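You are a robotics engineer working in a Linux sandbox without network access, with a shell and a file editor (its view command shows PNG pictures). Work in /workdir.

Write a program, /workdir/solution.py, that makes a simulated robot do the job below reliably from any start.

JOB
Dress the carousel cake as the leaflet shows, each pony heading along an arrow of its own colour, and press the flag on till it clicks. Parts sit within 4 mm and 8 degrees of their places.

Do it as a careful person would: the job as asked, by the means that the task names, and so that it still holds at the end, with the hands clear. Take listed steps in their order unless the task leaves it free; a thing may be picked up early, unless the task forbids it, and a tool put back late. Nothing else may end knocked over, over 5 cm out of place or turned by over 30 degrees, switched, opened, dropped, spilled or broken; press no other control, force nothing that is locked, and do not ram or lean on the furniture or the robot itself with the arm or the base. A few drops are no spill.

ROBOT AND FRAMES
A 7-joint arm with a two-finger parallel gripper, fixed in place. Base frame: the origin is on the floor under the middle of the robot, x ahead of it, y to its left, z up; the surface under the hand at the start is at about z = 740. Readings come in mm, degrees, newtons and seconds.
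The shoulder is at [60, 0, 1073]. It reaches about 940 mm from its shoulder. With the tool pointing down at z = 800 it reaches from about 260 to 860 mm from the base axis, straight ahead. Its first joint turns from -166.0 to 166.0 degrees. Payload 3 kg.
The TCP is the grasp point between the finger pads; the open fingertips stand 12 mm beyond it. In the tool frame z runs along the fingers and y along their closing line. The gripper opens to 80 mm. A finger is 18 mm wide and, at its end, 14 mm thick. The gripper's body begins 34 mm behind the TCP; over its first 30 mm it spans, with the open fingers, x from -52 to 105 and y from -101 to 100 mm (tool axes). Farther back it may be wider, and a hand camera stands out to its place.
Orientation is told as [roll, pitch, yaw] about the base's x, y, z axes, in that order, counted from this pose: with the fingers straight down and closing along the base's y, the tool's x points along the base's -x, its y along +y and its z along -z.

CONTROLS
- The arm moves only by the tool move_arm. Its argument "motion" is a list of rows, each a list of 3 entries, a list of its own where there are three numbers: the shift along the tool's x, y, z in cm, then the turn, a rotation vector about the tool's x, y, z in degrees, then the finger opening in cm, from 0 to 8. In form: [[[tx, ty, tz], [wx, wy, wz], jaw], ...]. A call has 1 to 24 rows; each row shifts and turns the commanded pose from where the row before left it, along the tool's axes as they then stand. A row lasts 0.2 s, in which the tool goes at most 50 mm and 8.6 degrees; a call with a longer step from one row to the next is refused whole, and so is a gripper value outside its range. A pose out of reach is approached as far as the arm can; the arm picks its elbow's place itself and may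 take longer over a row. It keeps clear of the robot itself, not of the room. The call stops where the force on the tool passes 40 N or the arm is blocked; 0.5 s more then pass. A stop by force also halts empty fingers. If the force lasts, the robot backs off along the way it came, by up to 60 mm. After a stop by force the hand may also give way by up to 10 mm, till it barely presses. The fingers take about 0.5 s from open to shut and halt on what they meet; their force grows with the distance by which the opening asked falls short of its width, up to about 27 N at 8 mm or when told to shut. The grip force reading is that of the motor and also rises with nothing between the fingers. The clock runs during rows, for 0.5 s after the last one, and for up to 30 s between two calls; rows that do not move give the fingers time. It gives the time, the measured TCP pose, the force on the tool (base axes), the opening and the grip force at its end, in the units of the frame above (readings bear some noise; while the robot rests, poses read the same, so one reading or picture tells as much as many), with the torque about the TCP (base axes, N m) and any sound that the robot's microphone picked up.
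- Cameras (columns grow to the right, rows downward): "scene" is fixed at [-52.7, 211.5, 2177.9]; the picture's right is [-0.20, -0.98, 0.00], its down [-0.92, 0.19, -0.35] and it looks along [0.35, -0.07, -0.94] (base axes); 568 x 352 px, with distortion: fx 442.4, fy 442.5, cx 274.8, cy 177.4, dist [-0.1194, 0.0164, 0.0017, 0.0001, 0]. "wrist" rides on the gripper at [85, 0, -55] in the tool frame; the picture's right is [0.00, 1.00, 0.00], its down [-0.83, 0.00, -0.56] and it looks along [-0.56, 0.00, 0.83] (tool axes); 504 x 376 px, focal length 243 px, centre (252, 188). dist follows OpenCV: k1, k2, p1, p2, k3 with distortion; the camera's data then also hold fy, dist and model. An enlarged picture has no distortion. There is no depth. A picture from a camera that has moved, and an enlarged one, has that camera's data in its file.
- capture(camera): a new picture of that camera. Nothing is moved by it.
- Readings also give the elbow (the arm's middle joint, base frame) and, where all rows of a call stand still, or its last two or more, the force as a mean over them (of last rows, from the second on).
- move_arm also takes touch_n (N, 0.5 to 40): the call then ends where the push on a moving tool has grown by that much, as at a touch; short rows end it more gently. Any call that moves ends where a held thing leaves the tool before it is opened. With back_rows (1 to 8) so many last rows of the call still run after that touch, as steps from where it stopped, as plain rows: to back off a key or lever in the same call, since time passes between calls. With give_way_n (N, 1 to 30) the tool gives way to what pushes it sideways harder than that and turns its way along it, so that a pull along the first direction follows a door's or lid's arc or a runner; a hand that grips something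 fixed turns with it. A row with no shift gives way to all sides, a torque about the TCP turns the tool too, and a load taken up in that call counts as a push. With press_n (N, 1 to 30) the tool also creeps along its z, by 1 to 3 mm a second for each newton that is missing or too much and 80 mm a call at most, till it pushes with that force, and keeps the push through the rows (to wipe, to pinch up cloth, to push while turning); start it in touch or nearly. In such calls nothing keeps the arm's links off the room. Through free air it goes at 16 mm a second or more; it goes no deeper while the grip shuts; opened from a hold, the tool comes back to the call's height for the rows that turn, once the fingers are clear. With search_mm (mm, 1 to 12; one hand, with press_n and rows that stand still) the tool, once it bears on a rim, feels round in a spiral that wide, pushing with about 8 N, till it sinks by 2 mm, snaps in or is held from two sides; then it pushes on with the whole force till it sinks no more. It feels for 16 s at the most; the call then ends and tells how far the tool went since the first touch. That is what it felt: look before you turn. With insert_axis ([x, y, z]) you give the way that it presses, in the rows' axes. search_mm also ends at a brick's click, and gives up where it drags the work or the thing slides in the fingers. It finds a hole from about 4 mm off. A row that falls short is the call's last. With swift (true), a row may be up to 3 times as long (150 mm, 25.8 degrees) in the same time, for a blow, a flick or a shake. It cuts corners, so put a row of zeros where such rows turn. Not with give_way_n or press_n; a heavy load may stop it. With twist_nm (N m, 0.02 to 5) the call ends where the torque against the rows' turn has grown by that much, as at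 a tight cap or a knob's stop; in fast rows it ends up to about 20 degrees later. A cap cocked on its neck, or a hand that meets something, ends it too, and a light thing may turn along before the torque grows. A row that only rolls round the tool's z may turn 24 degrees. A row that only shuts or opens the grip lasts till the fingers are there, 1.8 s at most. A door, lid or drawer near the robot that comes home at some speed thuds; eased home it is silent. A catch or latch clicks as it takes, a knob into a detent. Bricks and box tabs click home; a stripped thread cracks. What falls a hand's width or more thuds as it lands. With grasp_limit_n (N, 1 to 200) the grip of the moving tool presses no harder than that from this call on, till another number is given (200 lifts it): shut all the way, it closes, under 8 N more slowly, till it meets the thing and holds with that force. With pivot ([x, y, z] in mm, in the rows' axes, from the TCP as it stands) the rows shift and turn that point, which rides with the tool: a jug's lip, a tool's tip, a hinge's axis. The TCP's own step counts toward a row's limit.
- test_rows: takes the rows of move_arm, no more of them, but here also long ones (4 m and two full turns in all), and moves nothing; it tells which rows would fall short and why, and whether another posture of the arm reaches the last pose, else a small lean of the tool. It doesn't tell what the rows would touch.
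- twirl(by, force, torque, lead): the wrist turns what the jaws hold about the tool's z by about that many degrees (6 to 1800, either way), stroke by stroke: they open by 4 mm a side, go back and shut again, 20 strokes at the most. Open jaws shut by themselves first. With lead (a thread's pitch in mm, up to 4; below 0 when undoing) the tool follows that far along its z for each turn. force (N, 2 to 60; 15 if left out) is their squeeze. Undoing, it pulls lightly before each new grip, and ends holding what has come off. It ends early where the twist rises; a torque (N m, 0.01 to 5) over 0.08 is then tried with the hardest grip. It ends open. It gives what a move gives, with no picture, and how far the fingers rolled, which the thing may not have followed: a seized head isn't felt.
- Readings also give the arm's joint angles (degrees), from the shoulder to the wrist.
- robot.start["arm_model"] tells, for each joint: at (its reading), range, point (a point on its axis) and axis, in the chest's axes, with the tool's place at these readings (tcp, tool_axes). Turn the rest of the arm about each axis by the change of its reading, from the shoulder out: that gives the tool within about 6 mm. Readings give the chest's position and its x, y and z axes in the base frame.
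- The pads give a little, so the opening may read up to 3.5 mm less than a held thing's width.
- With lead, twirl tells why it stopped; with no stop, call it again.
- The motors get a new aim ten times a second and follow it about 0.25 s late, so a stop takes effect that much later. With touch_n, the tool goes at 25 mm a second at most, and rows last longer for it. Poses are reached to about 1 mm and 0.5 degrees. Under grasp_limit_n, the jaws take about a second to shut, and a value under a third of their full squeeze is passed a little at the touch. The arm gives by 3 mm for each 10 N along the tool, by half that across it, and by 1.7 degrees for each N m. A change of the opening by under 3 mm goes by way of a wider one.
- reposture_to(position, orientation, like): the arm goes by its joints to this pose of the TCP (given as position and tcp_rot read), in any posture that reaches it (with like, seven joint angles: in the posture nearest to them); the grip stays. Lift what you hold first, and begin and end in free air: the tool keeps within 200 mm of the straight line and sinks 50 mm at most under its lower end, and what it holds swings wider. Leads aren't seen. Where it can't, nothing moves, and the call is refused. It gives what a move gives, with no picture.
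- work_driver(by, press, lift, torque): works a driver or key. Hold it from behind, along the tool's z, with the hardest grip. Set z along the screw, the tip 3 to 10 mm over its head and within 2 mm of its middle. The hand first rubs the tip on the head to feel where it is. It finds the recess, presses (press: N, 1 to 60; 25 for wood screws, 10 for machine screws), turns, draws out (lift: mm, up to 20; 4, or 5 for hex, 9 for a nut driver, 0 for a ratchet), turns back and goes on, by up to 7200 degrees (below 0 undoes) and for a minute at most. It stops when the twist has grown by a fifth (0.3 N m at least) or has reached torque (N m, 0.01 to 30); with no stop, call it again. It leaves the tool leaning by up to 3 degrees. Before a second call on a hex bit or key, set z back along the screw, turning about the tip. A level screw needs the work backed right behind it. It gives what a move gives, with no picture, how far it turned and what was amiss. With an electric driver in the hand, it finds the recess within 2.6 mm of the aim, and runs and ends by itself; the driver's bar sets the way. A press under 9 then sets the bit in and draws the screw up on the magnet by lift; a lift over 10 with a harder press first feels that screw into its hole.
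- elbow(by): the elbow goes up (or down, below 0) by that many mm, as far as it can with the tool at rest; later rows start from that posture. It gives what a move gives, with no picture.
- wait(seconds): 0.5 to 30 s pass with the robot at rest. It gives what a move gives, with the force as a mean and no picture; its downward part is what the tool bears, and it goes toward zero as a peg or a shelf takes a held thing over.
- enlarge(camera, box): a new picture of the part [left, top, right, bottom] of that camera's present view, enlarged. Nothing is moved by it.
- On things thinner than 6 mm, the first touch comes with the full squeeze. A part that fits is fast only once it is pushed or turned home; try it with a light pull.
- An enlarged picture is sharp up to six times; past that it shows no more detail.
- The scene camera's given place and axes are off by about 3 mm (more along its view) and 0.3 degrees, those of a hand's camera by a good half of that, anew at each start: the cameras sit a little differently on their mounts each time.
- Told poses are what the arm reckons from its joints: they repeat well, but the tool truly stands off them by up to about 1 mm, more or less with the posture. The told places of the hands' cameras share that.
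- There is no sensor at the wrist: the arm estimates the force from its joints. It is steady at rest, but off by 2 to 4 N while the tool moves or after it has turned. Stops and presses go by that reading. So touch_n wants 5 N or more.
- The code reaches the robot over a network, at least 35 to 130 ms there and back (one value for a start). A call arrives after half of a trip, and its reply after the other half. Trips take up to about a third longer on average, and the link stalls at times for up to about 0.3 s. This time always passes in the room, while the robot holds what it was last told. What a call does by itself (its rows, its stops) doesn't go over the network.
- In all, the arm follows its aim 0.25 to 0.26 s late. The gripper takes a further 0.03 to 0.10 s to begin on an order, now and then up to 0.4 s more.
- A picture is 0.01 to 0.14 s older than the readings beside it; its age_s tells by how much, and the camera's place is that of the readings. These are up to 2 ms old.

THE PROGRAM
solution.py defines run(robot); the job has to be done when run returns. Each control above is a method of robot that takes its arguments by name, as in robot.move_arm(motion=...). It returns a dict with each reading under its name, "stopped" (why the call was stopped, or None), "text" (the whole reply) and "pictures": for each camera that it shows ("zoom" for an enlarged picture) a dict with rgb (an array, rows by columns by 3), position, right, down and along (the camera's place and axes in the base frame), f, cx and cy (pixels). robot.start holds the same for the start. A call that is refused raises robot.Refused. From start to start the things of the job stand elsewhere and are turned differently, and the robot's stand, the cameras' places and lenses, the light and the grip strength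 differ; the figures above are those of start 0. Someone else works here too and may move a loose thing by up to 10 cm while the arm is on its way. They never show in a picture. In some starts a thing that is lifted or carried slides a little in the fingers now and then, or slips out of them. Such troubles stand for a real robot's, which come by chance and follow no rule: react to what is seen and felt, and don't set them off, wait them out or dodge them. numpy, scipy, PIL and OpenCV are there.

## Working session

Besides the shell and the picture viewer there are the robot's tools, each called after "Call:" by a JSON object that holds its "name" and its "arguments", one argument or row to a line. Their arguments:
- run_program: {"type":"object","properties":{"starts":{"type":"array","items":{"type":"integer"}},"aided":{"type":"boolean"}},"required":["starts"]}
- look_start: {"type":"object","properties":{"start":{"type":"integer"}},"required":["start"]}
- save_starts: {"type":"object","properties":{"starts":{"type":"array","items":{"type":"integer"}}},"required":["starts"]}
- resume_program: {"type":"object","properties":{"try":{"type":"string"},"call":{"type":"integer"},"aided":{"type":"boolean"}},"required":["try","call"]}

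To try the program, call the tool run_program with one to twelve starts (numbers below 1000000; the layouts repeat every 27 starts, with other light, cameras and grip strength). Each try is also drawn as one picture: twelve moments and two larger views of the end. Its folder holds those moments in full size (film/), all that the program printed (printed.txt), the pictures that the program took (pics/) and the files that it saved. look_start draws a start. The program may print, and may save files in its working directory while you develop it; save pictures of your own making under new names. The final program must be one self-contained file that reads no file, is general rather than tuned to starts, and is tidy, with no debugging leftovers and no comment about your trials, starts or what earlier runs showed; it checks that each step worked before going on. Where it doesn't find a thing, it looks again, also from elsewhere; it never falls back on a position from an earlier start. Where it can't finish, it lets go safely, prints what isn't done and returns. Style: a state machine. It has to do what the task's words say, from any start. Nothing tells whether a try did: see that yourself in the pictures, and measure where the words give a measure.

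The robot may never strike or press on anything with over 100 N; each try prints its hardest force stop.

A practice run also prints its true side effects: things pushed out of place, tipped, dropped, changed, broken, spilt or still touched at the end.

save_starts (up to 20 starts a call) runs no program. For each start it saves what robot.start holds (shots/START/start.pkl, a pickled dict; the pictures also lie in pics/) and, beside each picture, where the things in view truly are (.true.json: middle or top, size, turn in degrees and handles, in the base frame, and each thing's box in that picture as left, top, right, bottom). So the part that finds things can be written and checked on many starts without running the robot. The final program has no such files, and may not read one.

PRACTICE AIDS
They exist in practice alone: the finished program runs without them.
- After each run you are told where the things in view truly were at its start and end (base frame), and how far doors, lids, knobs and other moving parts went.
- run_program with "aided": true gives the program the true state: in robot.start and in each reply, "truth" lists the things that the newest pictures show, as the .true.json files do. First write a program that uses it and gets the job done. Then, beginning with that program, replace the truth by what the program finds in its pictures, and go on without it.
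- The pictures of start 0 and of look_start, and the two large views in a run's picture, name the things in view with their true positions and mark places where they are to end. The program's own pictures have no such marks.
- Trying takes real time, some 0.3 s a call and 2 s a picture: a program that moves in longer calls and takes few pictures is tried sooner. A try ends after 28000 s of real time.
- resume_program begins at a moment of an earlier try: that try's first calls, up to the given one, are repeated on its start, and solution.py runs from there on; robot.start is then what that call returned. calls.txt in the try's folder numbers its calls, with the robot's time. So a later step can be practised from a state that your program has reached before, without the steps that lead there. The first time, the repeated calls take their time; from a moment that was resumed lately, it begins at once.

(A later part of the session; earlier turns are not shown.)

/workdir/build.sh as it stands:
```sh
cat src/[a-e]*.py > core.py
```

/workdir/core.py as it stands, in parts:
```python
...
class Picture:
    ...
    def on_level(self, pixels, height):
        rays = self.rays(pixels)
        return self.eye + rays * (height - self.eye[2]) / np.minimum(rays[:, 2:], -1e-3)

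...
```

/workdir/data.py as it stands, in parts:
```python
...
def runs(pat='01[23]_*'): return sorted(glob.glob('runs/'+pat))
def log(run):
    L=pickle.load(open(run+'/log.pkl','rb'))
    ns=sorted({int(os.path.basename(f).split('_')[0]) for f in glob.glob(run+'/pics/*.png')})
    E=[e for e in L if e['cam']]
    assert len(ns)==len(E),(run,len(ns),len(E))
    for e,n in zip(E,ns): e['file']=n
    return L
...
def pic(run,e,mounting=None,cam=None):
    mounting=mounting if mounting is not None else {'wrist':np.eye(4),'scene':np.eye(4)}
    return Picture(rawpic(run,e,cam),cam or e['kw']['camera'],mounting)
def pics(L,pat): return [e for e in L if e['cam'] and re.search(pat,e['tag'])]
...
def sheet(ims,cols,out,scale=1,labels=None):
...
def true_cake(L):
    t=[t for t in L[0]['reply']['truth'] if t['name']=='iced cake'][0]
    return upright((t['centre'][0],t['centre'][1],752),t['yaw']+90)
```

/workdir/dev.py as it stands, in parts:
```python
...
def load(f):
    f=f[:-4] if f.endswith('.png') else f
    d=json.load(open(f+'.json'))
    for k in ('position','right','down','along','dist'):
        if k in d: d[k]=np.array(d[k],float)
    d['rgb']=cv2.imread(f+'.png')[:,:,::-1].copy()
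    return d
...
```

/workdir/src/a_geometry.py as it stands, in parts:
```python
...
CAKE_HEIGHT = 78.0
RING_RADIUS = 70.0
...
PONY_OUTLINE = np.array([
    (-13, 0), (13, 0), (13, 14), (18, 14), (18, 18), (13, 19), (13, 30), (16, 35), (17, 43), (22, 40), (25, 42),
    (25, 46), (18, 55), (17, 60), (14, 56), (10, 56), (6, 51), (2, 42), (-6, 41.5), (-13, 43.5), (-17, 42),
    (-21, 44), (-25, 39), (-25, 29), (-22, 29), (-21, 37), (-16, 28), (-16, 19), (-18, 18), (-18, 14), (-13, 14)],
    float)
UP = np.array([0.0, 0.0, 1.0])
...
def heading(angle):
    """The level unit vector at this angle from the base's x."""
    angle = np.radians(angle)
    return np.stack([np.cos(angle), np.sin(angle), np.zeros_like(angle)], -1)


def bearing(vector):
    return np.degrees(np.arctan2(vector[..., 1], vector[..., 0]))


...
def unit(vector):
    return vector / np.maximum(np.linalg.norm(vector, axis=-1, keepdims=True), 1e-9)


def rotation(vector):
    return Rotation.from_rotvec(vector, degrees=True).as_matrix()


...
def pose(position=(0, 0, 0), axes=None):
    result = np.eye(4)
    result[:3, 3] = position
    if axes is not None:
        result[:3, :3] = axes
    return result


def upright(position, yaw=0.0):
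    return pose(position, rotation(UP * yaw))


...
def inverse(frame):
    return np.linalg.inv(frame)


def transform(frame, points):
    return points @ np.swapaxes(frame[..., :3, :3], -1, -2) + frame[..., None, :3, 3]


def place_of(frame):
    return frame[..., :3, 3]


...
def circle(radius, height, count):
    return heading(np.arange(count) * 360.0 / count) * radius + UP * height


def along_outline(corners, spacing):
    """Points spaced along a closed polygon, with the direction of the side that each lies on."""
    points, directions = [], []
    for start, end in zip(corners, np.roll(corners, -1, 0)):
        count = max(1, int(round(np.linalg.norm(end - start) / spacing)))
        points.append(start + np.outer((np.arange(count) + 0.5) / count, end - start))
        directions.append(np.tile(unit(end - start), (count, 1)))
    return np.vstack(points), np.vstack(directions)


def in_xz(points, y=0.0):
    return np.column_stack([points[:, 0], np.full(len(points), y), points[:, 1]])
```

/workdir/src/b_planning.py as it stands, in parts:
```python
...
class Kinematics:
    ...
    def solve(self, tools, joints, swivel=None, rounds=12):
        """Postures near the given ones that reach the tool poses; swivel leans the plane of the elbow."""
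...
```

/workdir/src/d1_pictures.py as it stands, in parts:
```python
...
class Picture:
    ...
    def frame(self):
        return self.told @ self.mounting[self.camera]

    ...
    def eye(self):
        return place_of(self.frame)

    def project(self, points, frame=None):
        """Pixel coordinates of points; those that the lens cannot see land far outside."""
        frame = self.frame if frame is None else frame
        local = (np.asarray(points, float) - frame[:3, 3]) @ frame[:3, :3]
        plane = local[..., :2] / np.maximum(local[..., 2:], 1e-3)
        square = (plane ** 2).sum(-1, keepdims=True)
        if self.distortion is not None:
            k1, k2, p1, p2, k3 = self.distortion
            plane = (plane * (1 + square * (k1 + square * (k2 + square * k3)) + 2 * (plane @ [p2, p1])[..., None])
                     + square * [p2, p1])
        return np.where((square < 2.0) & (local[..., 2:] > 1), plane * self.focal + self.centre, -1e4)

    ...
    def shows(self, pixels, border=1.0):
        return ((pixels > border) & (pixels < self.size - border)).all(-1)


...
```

View /tmp/a.png

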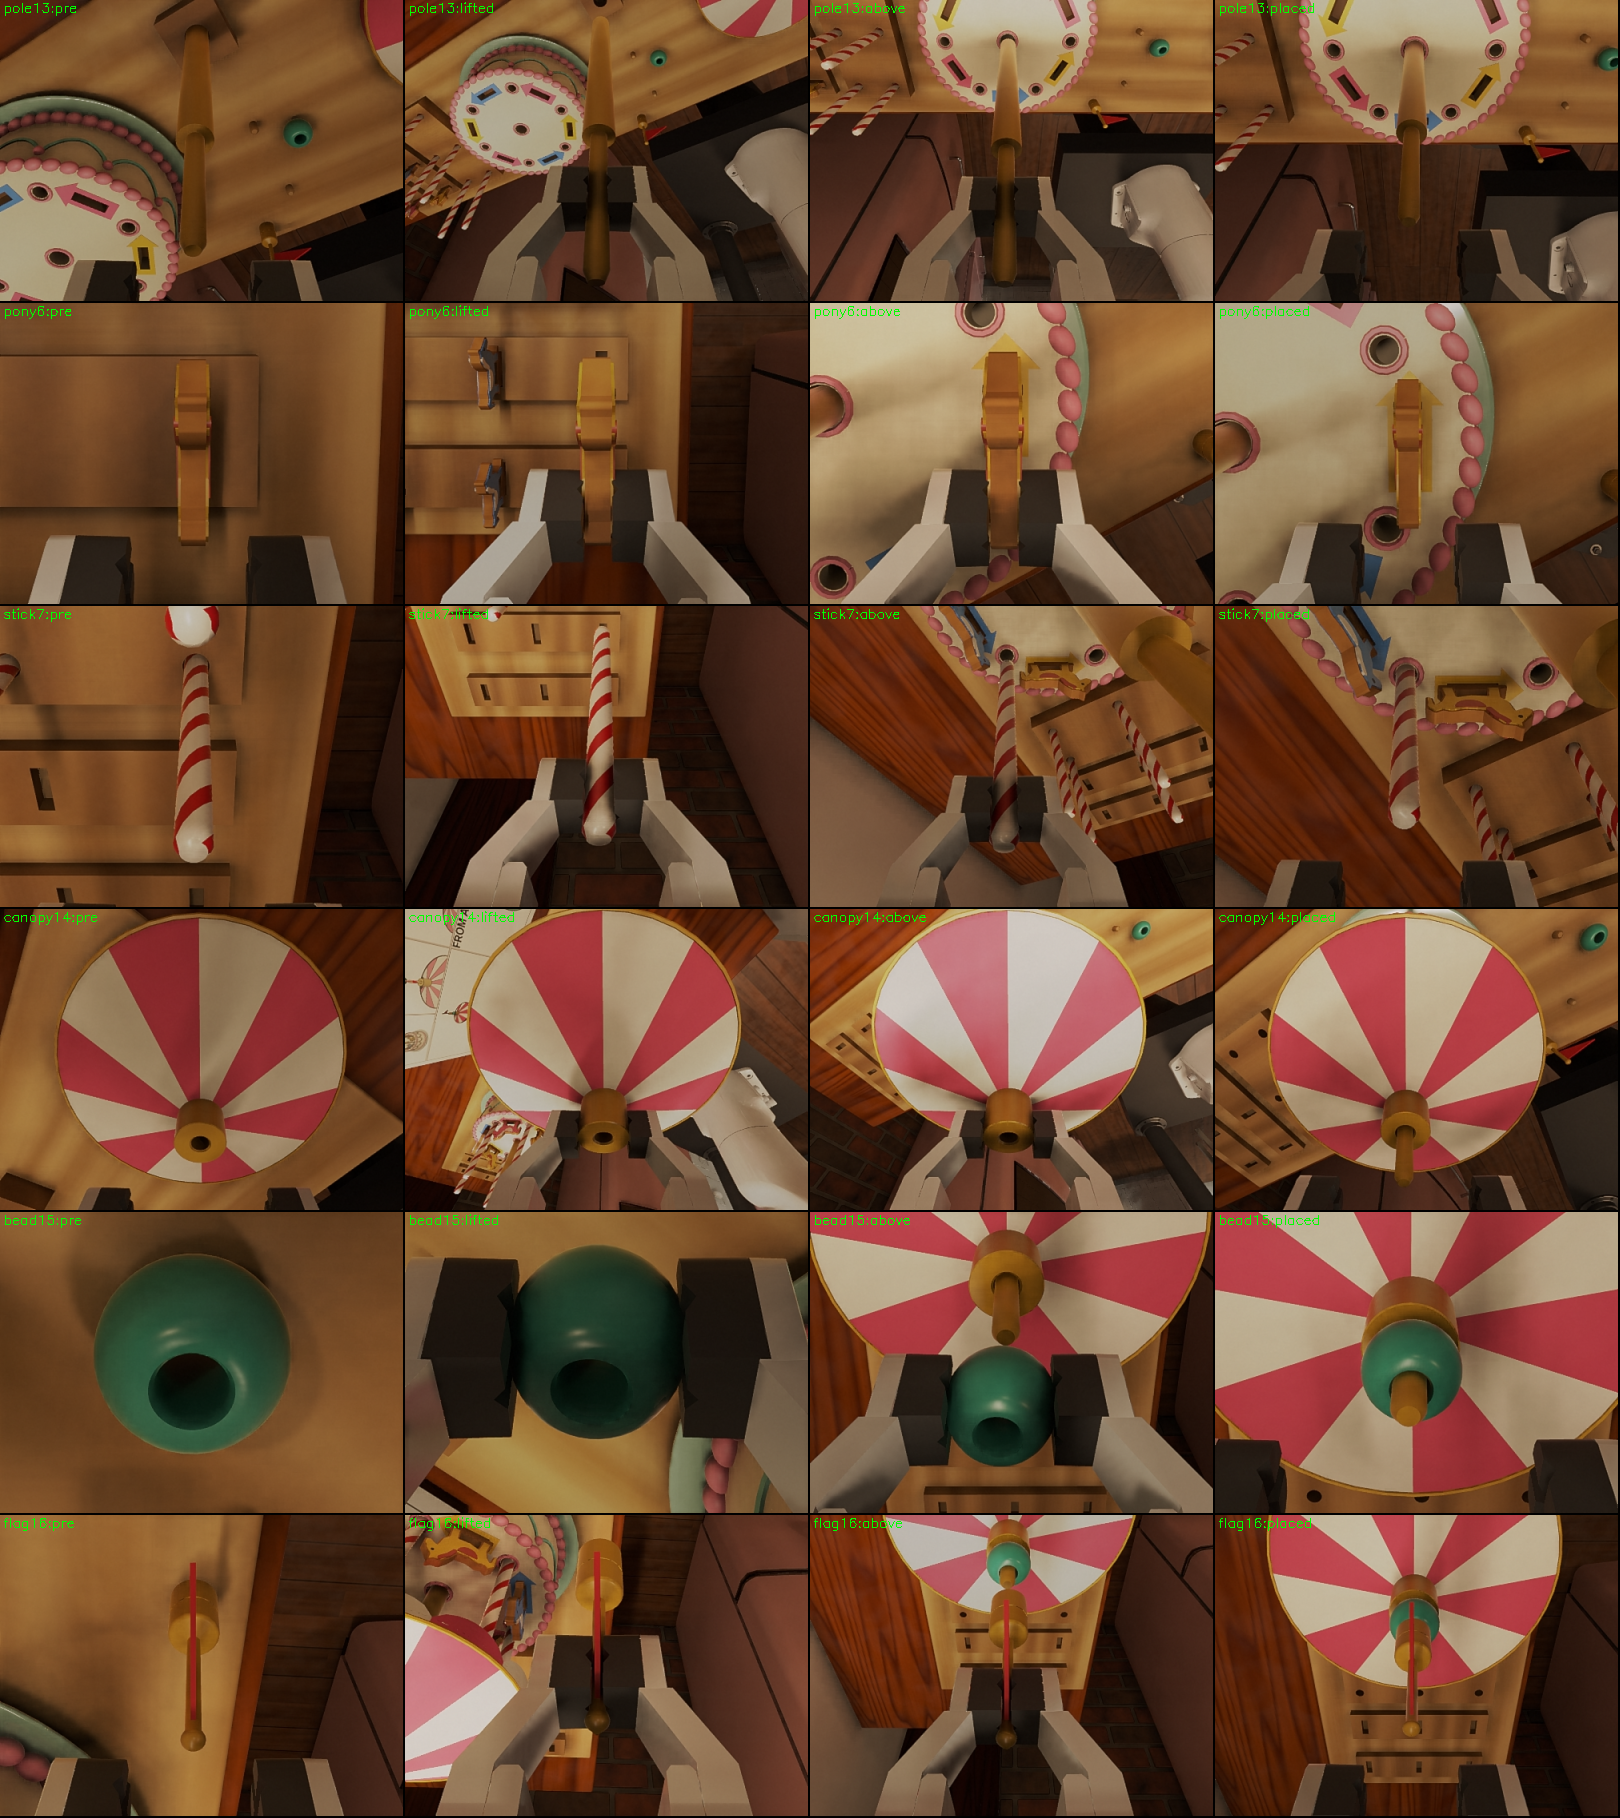

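```bash
cd /workdir; cat > /tmp/s2.py <<'E'
import sys; sys.path.insert(0,'/workdir')
from data import *
for r in runs():
    L=log(r); first={}; out=[]
    touched=set()
    for e in L:
        m=re.match(r'([a-z]+)\d*:(grasp)',e['tag'])
        if m: touched.add(m[1])
        for t in e['reply'].get('truth',[]):
            k=[k for k in ('canopy','bead','flag','iced cake','pole') if k in t['name']]
            if not k or k[0] in touched: continue
            k=k[0]; p=np.array(t['centre'])
            if k in first and np.linalg.norm(p-first[k][0])>1.5: out.append((k,first[k][1],e['n'],e['tag'],np.round(p-first[k][0],1).tolist()))
            first[k]=(p,e['n'])
    print(r,out)
L=log('runs/012_start2')
for t in L[0]['reply']['truth'][:30]: print(t)
print(L[0]['reply'].keys())
E
OMP_NUM_THREADS=1 python3 /tmp/s2.py | cut -c1-420
```

```text
runs/012_start2 []
runs/013_start1 []
runs/013_start10 []
runs/013_start14 []
runs/013_start15 []
runs/013_start18 []
runs/013_start19 []
runs/013_start20 []
runs/013_start21 []
runs/013_start25 []
runs/013_start3 []
runs/013_start4 []
runs/013_start6 []
{'name': 'iced cake', 'centre': [415.0, 325.0, 791.0], 'size': [230.0, 230.0, 78.0], 'yaw': -90.0, 'tilt': 0, 'foot_top_z': [752.0, 830.0]}
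{'name': 'pink pony biscuit', 'centre': [330.0, 710.0, 782.0], 'size': [50.0, 8.0, 60.0], 'yaw': -90.0, 'tilt': 0, 'foot_top_z': [752.0, 812.0]}
{'name': 'blue pony biscuit', 'centre': [410.0, 623.0, 782.0], 'size': [50.0, 8.0, 60.0], 'yaw': -90.0, 'tilt': 0, 'foot_top_z': [752.0, 812.0]}
{'name': 'yellow pony biscuit', 'centre': [490.0, 710.0, 782.0], 'size': [50.0, 8.0, 60.0], 'yaw': 90.0, 'tilt': 0, 'foot_top_z': [752.0, 812.0]}
{'name': 'pink pony biscuit', 'centre': [490.0, 623.0, 782.0], 'size': [50.0, 8.0, 60.0], 'yaw': 90.0, 'tilt': 0, 'foot_top_z': [752.0, 812.0]}
{'name': 'blue pony biscuit', 'centre': [410.0, 710.0, 782.0], 'size': [50.0, 8.0, 60.0], 'yaw': -90.0, 'tilt': 0, 'foot_top_z': [752.0, 812.0]}
{'name': 'yellow pony biscuit', 'centre': [330.0, 623.0, 782.0], 'size': [50.0, 8.0, 60.0], 'yaw': -90.0, 'tilt': 0, 'foot_top_z': [752.0, 812.0]}
{'name': 'candy stick', 'centre': [330.0, 550.0, 819.0], 'size': [10.0, 10.0, 135.0], 'yaw': -90.0, 'tilt': 0, 'foot_top_z': [752.0, 887.0]}
{'name': 'candy stick', 'centre': [410.0, 550.0, 819.0], 'size': [10.0, 10.0, 135.0], 'yaw': -90.0, 'tilt': 0, 'foot_top_z': [752.0, 887.0]}
{'name': 'candy stick', 'centre': [490.0, 550.0, 819.0], 'size': [10.0, 10.0, 135.0], 'yaw': -90.0, 'tilt': 0, 'foot_top_z': [752.0, 887.0]}
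{'name': 'candy stick', 'centre': [330.0, 495.0, 819.0], 'size': [10.0, 10.0, 135.0], 'yaw': -90.0, 'tilt': 0, 'foot_top_z': [752.0, 887.0]}
{'name': 'candy stick', 'centre': [410.0, 495.0, 819.0], 'size': [10.0, 10.0, 135.0], 'yaw': -90.0, 'tilt': 0, 'foot_top_z': [752.0, 887.0]}
{'name': 'candy stick', 'centre': [490.0, 495.0, 819.0], 'size': [10.0, 10.0, 135.0], 'yaw': -90.0, 'tilt': 0, 'foot_top_z': [752.0, 887.0]}
{'name': 'centre pole', 'centre': [502.0, 143.0, 863.0], 'size': [16.0, 16.0, 222.0], 'yaw': -90.0, 'tilt': 0, 'foot_top_z': [752.0, 974.0]}
{'name': 'striped canopy', 'centre': [432.0, -56.0, 788.0], 'size': [185.0, 185.0, 72.0], 'yaw': 65.0, 'tilt': 0, 'foot_top_z': [752.0, 824.0]}
{'name': 'wooden bead', 'centre': [384.0, 112.0, 762.0], 'size': [25.0, 25.0, 20.0], 'yaw': -108.0, 'tilt': 0, 'foot_top_z': [752.0, 772.0]}
dict_keys(['stopped', 't', 'position', 'tcp_rot', 'wrist_force', 'ft_torque', 'opening', 'finger_force', 'joint angles', 'elbow', 'chest position', 'chest axes', 'truth', 'arm_model'])
```

```bash
cd /workdir
cat > src/d2_models.py <<'E'


# ----------------------------------------------------------------------------------------------
# What the things look like: the edges that each shows to an eye, in the thing's own frame
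# ----------------------------------------------------------------------------------------------
def ring(radius, height, spacing=1.5):
    """Points on a level circle, with its direction at each."""
    points = circle(radius, height, int(6.3 * radius / spacing))
    return points, unit(np.cross(UP, points))


def joined(edges):
    return tuple(np.vstack(column) for column in zip(*edges))


class Marks:
    """Edges that lie on a surface."""

    def __init__(self, *edges):
        self.lines = joined(edges)

    def edges(self, eye):
        return self.lines

    def holds(self, points):
        return np.zeros(points.shape[:-1], bool)


class Turned:
    """A solid turned about z; the profile lists (radius, height) from the bottom up."""

    def __init__(self, profile, spacing=1.5):
        self.profile = np.array(profile, float)
        samples, directions = along_outline(self.profile, spacing, closed=False)
        steep = directions[:, 1] > 0.05
        self.samples, self.normals = samples[steep], directions[steep, ::-1] * [1, -1]

    def edges(self, eye):
        (radius, height), (outward, upward) = self.samples.T, self.normals.T
        cosine = (radius - upward / outward * (eye[2] - height)) / max(np.hypot(*eye[:2]), 1e-6)
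        edges = []
        for side in (-1, 1):
            level = heading(bearing(eye) + side * np.degrees(np.arccos(np.clip(cosine, -1, 1))))
            points = level * radius[:, None] + np.outer(height, UP)
            directions = unit(np.cross(level * outward[:, None] + np.outer(upward, UP), eye - points))
            edges.append((points[np.abs(cosine) < 1], directions[np.abs(cosine) < 1]))
        return joined(edges)

    def holds(self, points):
        radius = np.interp(points[..., 2], self.profile[:, 1], self.profile[:, 0], left=0, right=0)
        return np.hypot(points[..., 0], points[..., 1]) < radius - 0.3


class Ball:
    """A ball on the z axis, cut off above and below at a distance from its middle."""

    def __init__(self, radius, height, cut=np.inf):
        self.radius, self.middle, self.cut = radius, UP * height, cut

    def edges(self, eye):
        sight = eye - self.middle
        sine = self.radius / np.linalg.norm(sight)
        across = unit(np.cross(sight, [0.01, 1, 0]))
        axes = np.array([across, np.cross(unit(sight), across), unit(sight)])
        points, directions = ring(self.radius * np.sqrt(1 - sine ** 2), self.radius * sine, 1.0)
        points, directions = points @ axes, directions @ axes
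        whole = np.abs(points[:, 2]) < self.cut
        return points[whole] + self.middle, directions[whole]

    def holds(self, points):
        offsets = points - self.middle
        return (np.linalg.norm(offsets, axis=-1) < self.radius - 0.3) & (np.abs(offsets[..., 2]) < self.cut - 0.1)


class Plate:
    """An outline in the x-z plane, given a thickness along y."""

    def __init__(self, outline, thickness, spacing=1.5):
        outline, self.half = np.array(outline, float), thickness / 2
        points, directions = along_outline(outline, spacing)
        edges = [(in_xz(points, y), in_xz(directions)) for y in (-self.half, self.half)]
        before, after = unit(outline - np.roll(outline, 1, 0)), unit(np.roll(outline, -1, 0) - outline)
        corners = outline[(before * after).sum(1) < np.cos(np.radians(25))]
        for y in np.arange(0.75 - self.half, self.half - 0.5, 0.8):
            edges.append((in_xz(corners, y), np.tile([0, 1.0, 0], (len(corners), 1))))
        self.lines = joined(edges)
        self.origin = outline.min(0) - 1
        mask = np.zeros(((outline.max(0) + 1 - self.origin) * 4).astype(int)[::-1], np.uint8)
        cv2.fillPoly(mask, [np.round((outline - self.origin) * 4).astype(np.int32)], 1)
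        self.mask = ndimage.binary_erosion(mask, iterations=2).T

    def edges(self, eye):
        return self.lines

    def holds(self, points):
        cells = np.clip((points[..., ::2] - self.origin) * 4, 0, np.array(self.mask.shape) - 1).astype(int)
        return self.mask[cells[..., 0], cells[..., 1]] & (np.abs(points[..., 1]) < self.half - 0.1)


def visible_edges(pieces, eye):
    """The edges of the pieces that none of them hides from the eye."""
    points, directions = joined([piece.edges(eye) for piece in pieces])
    ray = points[:, None] + unit(eye - points)[:, None] * (0.6 * np.arange(1.2, 26) ** 1.6)[:, None]
    hidden = np.any([piece.holds(ray).any(1) for piece in pieces], 0)
    return points[~hidden], directions[~hidden]


ARROW = np.array([(-20, -8.3), (14, -8.3), (14, -12.7), (27.5, 0), (14, 12.7), (14, 8.3), (-20, 8.3)])
SLOT = np.array([(-13.5, -4.5), (13.5, -4.5), (13.5, 4.5), (-13.5, 4.5)])


def on_icing(outline, index):
    """An outline given along an arrow, in the cake's frame."""
    arrow = upright(heading(60.0 * index) * RING_RADIUS + UP * CAKE_HEIGHT, 60 * index + 90)
    return transform(arrow, np.pad(outline, ((0, 0), (0, 1))))


def icing_marks():
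    edges = [ring(12, CAKE_HEIGHT, 2.5)]
    for index in range(6):
        points, directions = ring(9, CAKE_HEIGHT, 2.5)
        edges += [(points + heading(60.0 * index + 30) * RING_RADIUS, directions),
                  along_outline(on_icing(ARROW, index), 2.5)]
    return Marks(*edges)


LOOKS = {
    'cake': [icing_marks()],
}
E
python3 - <<'E'
import re
p='/workdir/src/a_geometry.py'; s=open(p).read()
s=s.replace('''def along_outline(corners, spacing):
    """Points spaced along a closed polygon, with the direction of the side that each lies on."""
    points, directions = [], []
    for start, end in zip(corners, np.roll(corners, -1, 0)):
''','''def along_outline(corners, spacing, closed=True):
    """Points spaced along a polygon, with the direction of the side that each lies on."""
    points, directions = [], []
    for start, end in zip(corners, np.roll(corners, -1, 0) if closed else corners[1:]):
''')
open(p,'w').write(s)
E
cat > src/d3_fitting.py <<'E'


# ----------------------------------------------------------------------------------------------
# Laying a thing's edges onto the edges in pictures
# ----------------------------------------------------------------------------------------------
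class Outline:
    """The edges that a thing in some frame shows in a picture, and the picture's edges beside them."""

    def __init__(self, picture, pieces, frame, hides=None):
        self.picture = picture
        points, directions = visible_edges(pieces, transform(inverse(frame), picture.eye[None])[0])
        world = transform(frame, points)
        pixels = picture.project(world)
        along = picture.project(transform(frame, points + 0.1 * directions)) - pixels
        length = np.linalg.norm(along, axis=1)
        good = picture.shows(pixels, 4) & (length > 0.025 * picture.scale_at(world))
        if hides is not None:
            good &= ~hides(picture, world)
        self.points, self.pixels = points[good], pixels[good]
        self.normals = unit(along[good])[:, ::-1] * [1, -1]
        self.found = self.strength = None

    def search(self, reach):
        """Finds the best edge within so many pixels on the normal through each point."""
        steps = np.arange(-np.ceil(reach) - 1.5, np.ceil(reach) + 1.6, 0.5)
        line = self.pixels[:, None] + self.normals[:, None] * steps[:, None]
        beside = self.normals[:, None, ::-1] * [1.2, -1.2]
        colours = sum(sample(self.picture.opponent, line + side * beside) for side in (-1, 0, 1)) / 3
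        slope = np.linalg.norm(colours[:, 2:] - colours[:, :-2], axis=2)
        peaks = (slope[:, 1:-1] >= slope[:, 2:]) & (slope[:, 1:-1] > slope[:, :-2])
        worth = np.sqrt(slope[:, 1:-1]) * peaks * np.exp(-0.8 * (steps[2:-2] / reach) ** 2)
        best, rows = worth.argmax(1), np.arange(len(line))
        before, peak, after = (slope[rows, best + shift] for shift in range(3))
        offset = steps[best + 2] + 0.25 * np.clip((after - before) / np.maximum(2 * peak - before - after, 1e-6), -1, 1)
        contrast = peak / (colours[rows, best + 2, 0] + 25) * (worth.max(1) > 0)
        self.strength = contrast ** 2 / (contrast ** 2 + 0.03 ** 2)
        self.found = self.pixels + self.normals * offset[:, None]

    def misses(self, frame, camera=None):
        """How many pixels each edge of the thing lies from the edge found for it."""
        return ((self.picture.project(transform(frame, self.points), camera) - self.found) * self.normals).sum(1)


def sample(image, pixels):
    """The image's values at pixel coordinates of shape (rows, columns, 2)."""
    return cv2.remap(image, (pixels - 0.5).astype(np.float32), None, cv2.INTER_LINEAR, borderMode=cv2.BORDER_REPLICATE)


def settle(misses, weights, values, spreads, tolerance):
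    """Values near zero, in units of their spreads, that make most of the misses small."""
    steps = np.diag(spreads) * 0.01
    now = misses(values)
    slopes = np.column_stack([(misses(values + step) - now) / 0.01 for step in steps])
    change = np.zeros(len(values))
    for _ in range(8):
        trust = weights / (1 + ((now + slopes @ change) / tolerance) ** 2) ** 1.5 / tolerance ** 2
        normal = slopes.T @ (slopes * trust[:, None]) + np.eye(len(values))
        change = -np.linalg.solve(normal, slopes.T @ (trust * now) + values / spreads)
    return values + change * spreads


def displacement(values):
    """The pose for three shifts and a rotation vector."""
    return pose(values[:3], rotation(values[3:]))
E
python3 - <<'E'
p='/workdir/src/d1_pictures.py'; s=open(p).read()
s=s.replace('''    def project(self, points, frame=None):''','''    @functools.cached_property
    def opponent(self):
        """Brightness and two colour differences, lightly smoothed."""
        mix = np.array([(0.33, 0.34, 0.33), (1.0, -1.0, 0.0), (0.0, 0.8, -0.8)], np.float32)
        return cv2.GaussianBlur(self.rgb.astype(np.float32) @ mix.T, (0, 0), 0.7)

    def scale_at(self, points):
        """Pixels per mm at these points."""
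        return self.focal[0] / np.maximum((points - self.eye) @ self.frame[:3, 2], 1)

    def project(self, points, frame=None):''')
open(p,'w').write(s)
E
./build.sh 2>/dev/null || sh build.sh
cat > vis.py <<'E'
from data import *
def draw(P,outs,scale=2,found=False,col=(0,255,0)):
    im=cv2.resize(P.rgb,None,fx=scale,fy=scale,interpolation=cv2.INTER_CUBIC)
    g=200/max(60,np.percentile(im,97)); im=np.clip(im*g,0,255).astype(np.uint8)
    for o in outs:
        for p in o.pixels: cv2.circle(im,tuple(np.round((p*scale-0.5)*16).astype(int)),10,col,-1,cv2.LINE_AA,4)
        if found and o.found is not None:
            for p,s in zip(o.found,o.strength):
                if s>0.5: cv2.circle(im,tuple(np.round((p*scale-0.5)*16).astype(int)),10,(0,128,255),-1,cv2.LINE_AA,4)
    return im
def calib(ps,cake,mount=True,verbose=False):
    M=ps[0].mounting; v=np.zeros(10); sp=np.array([5,5,1,3, 1.5,1.5,1.5,.2,.2,.2])
    if not mount: sp[4:]=1e-3
    fr=lambda v: cake@upright(v[:3],v[3])
    for reach in (8,6,4,3,2,2):
        M['wrist']=displacement(v[4:]) if mount else M['wrist']
        O=[Outline(p,LOOKS['cake'],fr(v)) for p in ps]
        for o in O: o.search(reach)
        f=lambda v: np.concatenate([o.misses(fr(v),o.picture.told@displacement(v[4:]) if mount else None) for o in O])
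        v=settle(f,np.concatenate([o.strength for o in O])*0.05,v,sp,reach/3)
    if mount: M['wrist']=displacement(v[4:])
    return fr(v),v,O,f(v)
E
cat > /tmp/s3.py <<'E'
import sys; sys.path.insert(0,'/workdir')
from vis import *
for r in runs():
    L=log(r); M={'wrist':np.eye(4),'scene':np.eye(4)}
    E=[e for e in pics(L,'^cake') if e['call']=='enlarge']
    ps=[pic(r,e,M) for e in E]; c=true_cake(L)
    f,v,O,res=calib(ps,c)
    # whole pictures with the same calibration
    W=[pic(r,e,M) for e in pics(L,'^cake') if e['call']=='capture']
    d=[np.round(calib([w],f,False)[1][:4],2).tolist() for w in W]
    z=[np.round(calib([w],f,False)[1][:4],2).tolist() for w in ps]
    print(r[5:],len(ps),np.round(v,2),'rms',np.round(np.median(np.abs(res)),2)); print('    whole',d,'\n    zoom ',z)
sheet([draw(o.picture,[o],2,True) for o in O][:2],2,'/tmp/a.png')
E
OMP_NUM_THREADS=1 python3 /tmp/s3.py
```

```text
012_start2 3 [ 0.72 -1.33 -0.28  0.14  0.46  0.89 -1.63 -0.06  0.01 -0.02] rms 0.35
    whole [[-0.02, 0.12, -0.06, -0.05], [0.04, -0.05, -0.22, -0.05], [0.07, 0.04, -0.4, 0.03]] 
    zoom  [[0.04, 0.26, 0.34, -0.06], [-0.05, -0.1, -0.24, -0.03], [-0.01, 0.12, -0.14, 0.09]]
013_start1 3 [ 0.52 -0.41 -1.14  0.07  1.33  0.46 -3.93 -0.08  0.11 -0.02] rms 0.3
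    whole [[0.07, 0.04, -0.13, -0.11], [-0.09, -0.05, -0.21, -0.07], [0.03, 0.03, -0.14, 0.0]] 
    zoom  [[0.04, -0.08, -0.18, -0.01], [-0.03, -0.07, -0.24, 0.01], [0.02, 0.11, -0.14, 0.02]]
013_start10 3 [-0.26  1.12 -0.12 -0.06  0.61 -0.93  0.83  0.11  0.06  0.01] rms 0.38
    whole [[-0.05, 0.08, -0.2, -0.05], [0.22, 0.19, -0.21, -0.01], [0.05, 0.01, -0.2, 0.01]] 
    zoom  [[-0.12, 0.08, 0.29, -0.03], [0.05, 0.16, 0.04, 0.02], [0.03, -0.09, 0.0, 0.0]]
013_start14 3 [ 0.2   0.21 -0.06  0.   -0.27  0.03  3.07 -0.02 -0.02  0.01] rms 0.39
    whole [[-0.15, 0.2, -0.03, -0.02], [0.13, 0.0, -0.04, -0.04], [-0.06, -0.25, -0.1, -0.04]] 
    zoom  [[-0.11, 0.12, 0.24, 0.0], [0.11, 0.15, 0.32, 0.03], [-0.02, -0.18, 0.14, -0.01]]
013_start15 3 [-1.14 -0.11 -0.21  0.09 -0.1  -0.07 -0.82 -0.02 -0.02  0.  ] rms 0.33
    whole [[-0.06, 0.21, -0.14, 0.01], [-0.1, 0.13, -0.09, -0.0], [-0.03, 0.03, -0.37, -0.02]] 
    zoom  [[-0.04, 0.1, 0.24, 0.01], [-0.0, 0.04, 0.05, -0.02], [0.04, 0.13, -0.29, 0.02]]
013_start18 3 [ 0.66  0.25 -0.45  0.08  0.15 -0.31 -1.74  0.05  0.04 -0.  ] rms 0.33
    whole [[0.0, 0.18, -0.23, 0.01], [0.21, -0.07, -0.19, 0.04], [-0.0, 0.05, -0.19, -0.01]] 
    zoom  [[0.05, 0.02, -0.07, 0.01], [-0.02, -0.14, -0.13, -0.01], [-0.03, 0.1, -0.05, 0.01]]
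013_start19 3 [-0.72  0.19 -0.81 -0.09 -0.42 -0.45 -1.83  0.02 -0.02 -0.  ] rms 0.34
    whole [[0.22, 0.0, -0.24, 0.0], [0.03, -0.04, -0.15, 0.04], [0.06, -0.08, -0.19, -0.0]] 
    zoom  [[0.04, -0.09, -0.23, -0.04], [0.01, -0.07, 0.01, 0.04], [-0.02, 0.04, -0.02, 0.0]]
013_start20 3 [ 0.69 -0.92 -0.39  0.06  0.21  0.63  1.12  0.    0.03  0.01] rms 0.36
    whole [[-0.13, 0.21, -0.17, -0.06], [0.1, -0.0, -0.19, 0.01], [0.01, -0.12, -0.13, -0.03]] 
    zoom  [[-0.04, 0.13, 0.17, -0.02], [0.05, -0.0, 0.01, 0.01], [-0.03, -0.06, 0.06, 0.01]]
013_start21 3 [ 0.36  0.99 -1.37 -0.13  1.06 -0.01 -1.83  0.02  0.1  -0.03] rms 0.42
    whole [[0.05, 0.12, -0.27, 0.03], [0.14, -0.25, -0.32, -0.02], [0.01, 0.06, -0.21, -0.0]] 
    zoom  [[0.05, 0.23, 0.1, 0.02], [0.04, -0.29, -0.19, 0.0], [-0.11, 0.07, 0.06, -0.01]]
013_start25 3 [-0.35  0.93 -0.76  0.02  1.19 -1.03  0.53  0.11  0.12  0.  ] rms 0.38
    whole [[-0.09, 0.02, -0.23, -0.0], [0.07, 0.16, -0.14, 0.01], [-0.07, -0.23, -0.23, -0.06]] 
    zoom  [[-0.08, -0.02, 0.0, 0.03], [0.09, 0.12, 0.07, 0.0], [-0.0, -0.14, 0.09, -0.03]]
013_start3 3 [ 0.79  0.03 -1.03 -0.03  0.66 -1.03 -3.57  0.09  0.03 -0.02] rms 0.31
    whole [[0.02, -0.13, -0.22, -0.04], [-0.07, -0.05, -0.22, -0.02], [0.03, -0.11, -0.16, 0.0]] 
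    zoom  [[0.01, -0.23, -0.4, -0.03], [-0.01, 0.01, -0.13, 0.02], [0.01, 0.02, -0.0, 0.02]]
013_start4 3 [ 0.19  0.93  0.17 -0.03 -0.21  0.17  0.95  0.06  0.01  0.01] rms 0.37
    whole [[-0.01, 0.25, -0.19, -0.05], [0.05, 0.1, -0.24, -0.02], [0.02, -0.02, -0.22, 0.01]] 
    zoom  [[-0.01, 0.09, 0.14, -0.01], [0.01, -0.02, -0.06, 0.03], [-0.03, -0.05, 0.1, -0.03]]
013_start6 3 [ 0.87  0.42 -1.13 -0.12 -0.21 -0.19 -1.61  0.06 -0.08 -0.03] rms 0.35
    whole [[0.25, -0.01, -0.26, 0.05], [0.05, 0.09, -0.27, 0.01], [-0.04, -0.11, -0.17, 0.03]] 
    zoom  [[-0.03, -0.1, -0.16, -0.07], [0.03, 0.07, -0.17, 0.02], [-0.0, -0.16, 0.17, 0.04]]
```

View /tmp/a.png

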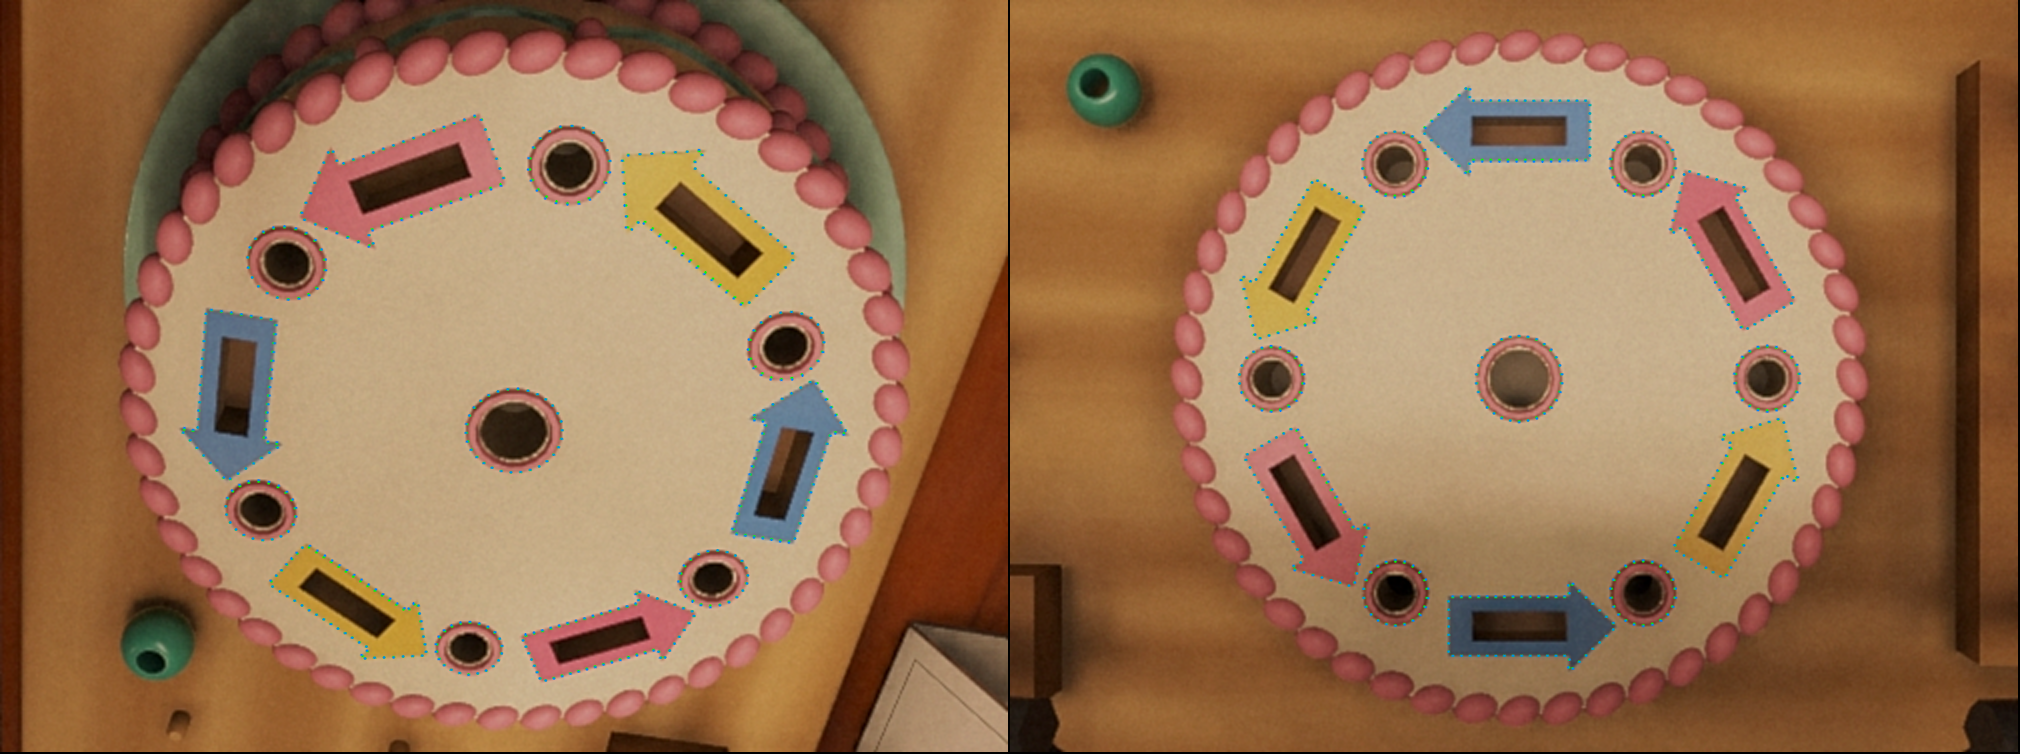

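```bash
cd /workdir; cat > /tmp/s3.py <<'E'
import sys; sys.path.insert(0,'/workdir')
from vis import *
import collections
D=collections.defaultdict(list)
for r in runs():
    L=log(r); M={'wrist':np.eye(4),'scene':np.eye(4)}
    E=[e for e in pics(L,'^cake') if e['call']=='enlarge']
    ps=[pic(r,e,M) for e in E]; c=true_cake(L)
    f,v,O,res=calib(ps,c)
    for o in O:
        w=transform(inverse(f),o.picture.on_level(o.found,f[2,3]+78))
        for p,q in zip(o.points,w):
            rr=np.hypot(*p[:2])
            if rr<20: D['centre'].append(np.hypot(*q[:2])); continue
            k=np.round((bearing(p)-30)/60); h=heading(60*k+30)*70
            if abs(np.hypot(*(p-h)[:2])-9)<1e-3: D['ring'].append(np.hypot(*(q-h)[:2])); D['ringoff'].append(((q-p)@unit(h)));continue
            k=np.round(bearing(p)/60); A=inverse(upright(heading(60*k)*70,60*k+90)); a,b=transform(A,np.array([p,q]))
            if abs(a[0]+20)<1e-3: D['tail'].append(b[0])
            elif abs(abs(a[1])-8.3)<1e-3 and a[0]<13: D['side%d'%np.sign(a[1])].append(b[1])
            elif abs(a[0]-14)<1e-3: D['base'].append(b[0])
            else:
                n=unit(np.array([12.7,13.5*np.sign(a[1]),0])); D['head%d'%(a[0]//4)].append((b-a)@n)
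for k,v in sorted(D.items()): print(k,len(v),np.round(np.median(v),3),np.round(np.std(v),2))
E
OMP_NUM_THREADS=1 python3 /tmp/s3.py
```

```text
base 936 13.862 0.13
centre 1170 12.106 0.18
head3 468 0.253 0.13
head4 936 0.118 0.14
head5 936 0.055 0.14
head6 936 0.009 0.14
ring 5148 9.255 0.22
ringoff 5148 -0.022 0.22
side-1 3276 -8.428 0.13
side1 3276 8.601 0.13
tail 1638 -20.03 0.12
```

```bash
cd /workdir; python3 - <<'E'
p='/workdir/src/d2_models.py'; s=open(p).read()
s=s.replace("ARROW = np.array([(-20, -8.3), (14, -8.3), (14, -12.7), (27.5, 0), (14, 12.7), (14, 8.3), (-20, 8.3)])","ARROW = np.array([(-20, -8.5), (13.9, -8.5), (13.9, -13), (27.5, 0), (13.9, 13), (13.9, 8.5), (-20, 8.5)])")
s=s.replace("ring(12, CAKE_HEIGHT, 2.5)","ring(12.1, CAKE_HEIGHT, 2.5)").replace("ring(9, CAKE_HEIGHT, 2.5)","ring(9.2, CAKE_HEIGHT, 2.5)")
s=s.replace('''    'cake': [icing_marks()],
''','''    'cake': [icing_marks()],
    'pole': [Turned([(6, 0), (8, 3), (8, 162), (4, 162.01), (4, 219), (2.5, 222)], 2.5),
             Marks(ring(8, 162, 1), ring(4, 162, 1), ring(2.5, 222, 1), ring(6, 0, 1))],
    'stick': [Turned([(3.5, 0), (5, 2), (5, 133), (3.5, 135)], 2), Marks(ring(3.5, 0, 1), ring(3.5, 135, 1))],
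    'pony': [Plate(PONY_OUTLINE, 8)],
    'canopy': [Turned([(92, 0), (92, 18), (13, 52), (13, 72)]),
               Marks(ring(92, 18, 4), ring(13, 52), ring(13, 72), ring(5, 72, 1))],
    'bead': [Ball(12.5, 10, 10), Marks(ring(5, 20, 0.7))],
    'flag': [Turned([(8, 0), (8, 25), (2, 25.01), (2, 63)]), Ball(3.5, 65), Marks(ring(8, 0, 1), ring(8, 25, 1)),
             Plate([(2, 45), (38, 53.5), (2, 62)], 1.5)],
''')
open(p,'w').write(s)
E
sh build.sh
cat >> vis.py <<'E'
def mounted(r,L=None):
    f=r+'/cal.pkl'
    if os.path.exists(f): return pickle.load(open(f,'rb'))
    L=L or log(r); M={'wrist':np.eye(4),'scene':np.eye(4)}
    ps=[pic(r,e,M) for e in pics(L,'^cake') if e['call']=='enlarge']
    c=calib(ps,true_cake(L))[0]
    pickle.dump((M,c),open(f,'wb')); return M,c
def fit(ps,kind,frame,sp=(3,3,1,1e-3,1e-3,3),reaches=(3,2,1.2,0.8,0.8),hides=None):
    v=np.zeros(6); sp=np.array(sp,float); fr=lambda v: frame@displacement(v)
    for reach in reaches:
        O=[Outline(p,LOOKS[kind],fr(v),hides) for p in ps]
        for o in O: o.search(max(2,reach*o.picture.scale_at(place_of(frame)+UP*40)))
        f=lambda v: np.concatenate([o.misses(fr(v)) for o in O])
        v=settle(f,np.concatenate([o.strength for o in O])*0.2,v,sp,max(0.7,reach*0.6))
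    O=[Outline(p,LOOKS[kind],fr(v),hides) for p in ps]
    for o in O: o.search(2)
    return fr(v),v,O
def crop(im,O,scale,m=20):
    p=np.vstack([o.pixels for o in O])*scale; a=np.maximum(p.min(0)-m,0).astype(int); b=(p.max(0)+m).astype(int)
    return im[a[1]:b[1],a[0]:b[0]]
E
sed -i 's/sp=np.array(\[5,5,1,3, 1.5,1.5,1.5,.2,.2,.2\])/sp=np.array([5,5,0.6,3, 1.0,1.0,2.5,.12,.12,.12])/' vis.py
cat > /tmp/s4.py <<'E'
import sys; sys.path.insert(0,'/workdir')
from vis import *
kind=sys.argv[1]; tags=sys.argv[2]; rs=sys.argv[3].split(','); sc=float(sys.argv[4]); n=int(sys.argv[5]) if len(sys.argv)>5 else 1
ims=[];lab=[]
for r in rs:
    r=runs('01[23]_start'+r)[0]; L=log(r); M,c=mounted(r,L)
    for t in tags.split(','):
        for e in pics(L,f'^{kind}\\d*:{t}')[:n]:
            P=pic(r,e,M); f=e['extra']['frame']
            g,v,O=fit([P],kind,f,(2,2,0.5,1e-3,1e-3,2) if t in('pre','placed') else (2,2,2,1e-3,2,1e-3))
            print(r,e['tag'],np.round(v,2))
            ims.append(crop(draw(P,O,sc),O,sc)); ims.append(crop(draw(P,[],sc),O,sc)); lab+= [e['tag'],'']
sheet(ims,int(sys.argv[6]) if len(sys.argv)>6 else len(ims),'/tmp/a.png',1,lab)
E
OMP_NUM_THREADS=1 python3 /tmp/s4.py pole pre,lifted,placed 2,15 3
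```

```text
runs/012_start2 pole13:pre [ 0.01  1.31 -0.31 -0.   -0.    0.  ]
runs/012_start2 pole13:lifted [-0.09 -0.34 -0.2   0.   -0.26  0.  ]
runs/012_start2 pole13:placed [-0.68 -0.48 -0.18  0.   -0.    0.  ]
runs/013_start15 pole:pre [-0.75 -0.07 -0.02 -0.   -0.    0.  ]
runs/013_start15 pole:lifted [-0.58 -0.11  0.62  0.    0.04 -0.  ]
runs/013_start15 pole:placed [-0.5  -0.51 -0.33 -0.   -0.    0.  ]
```

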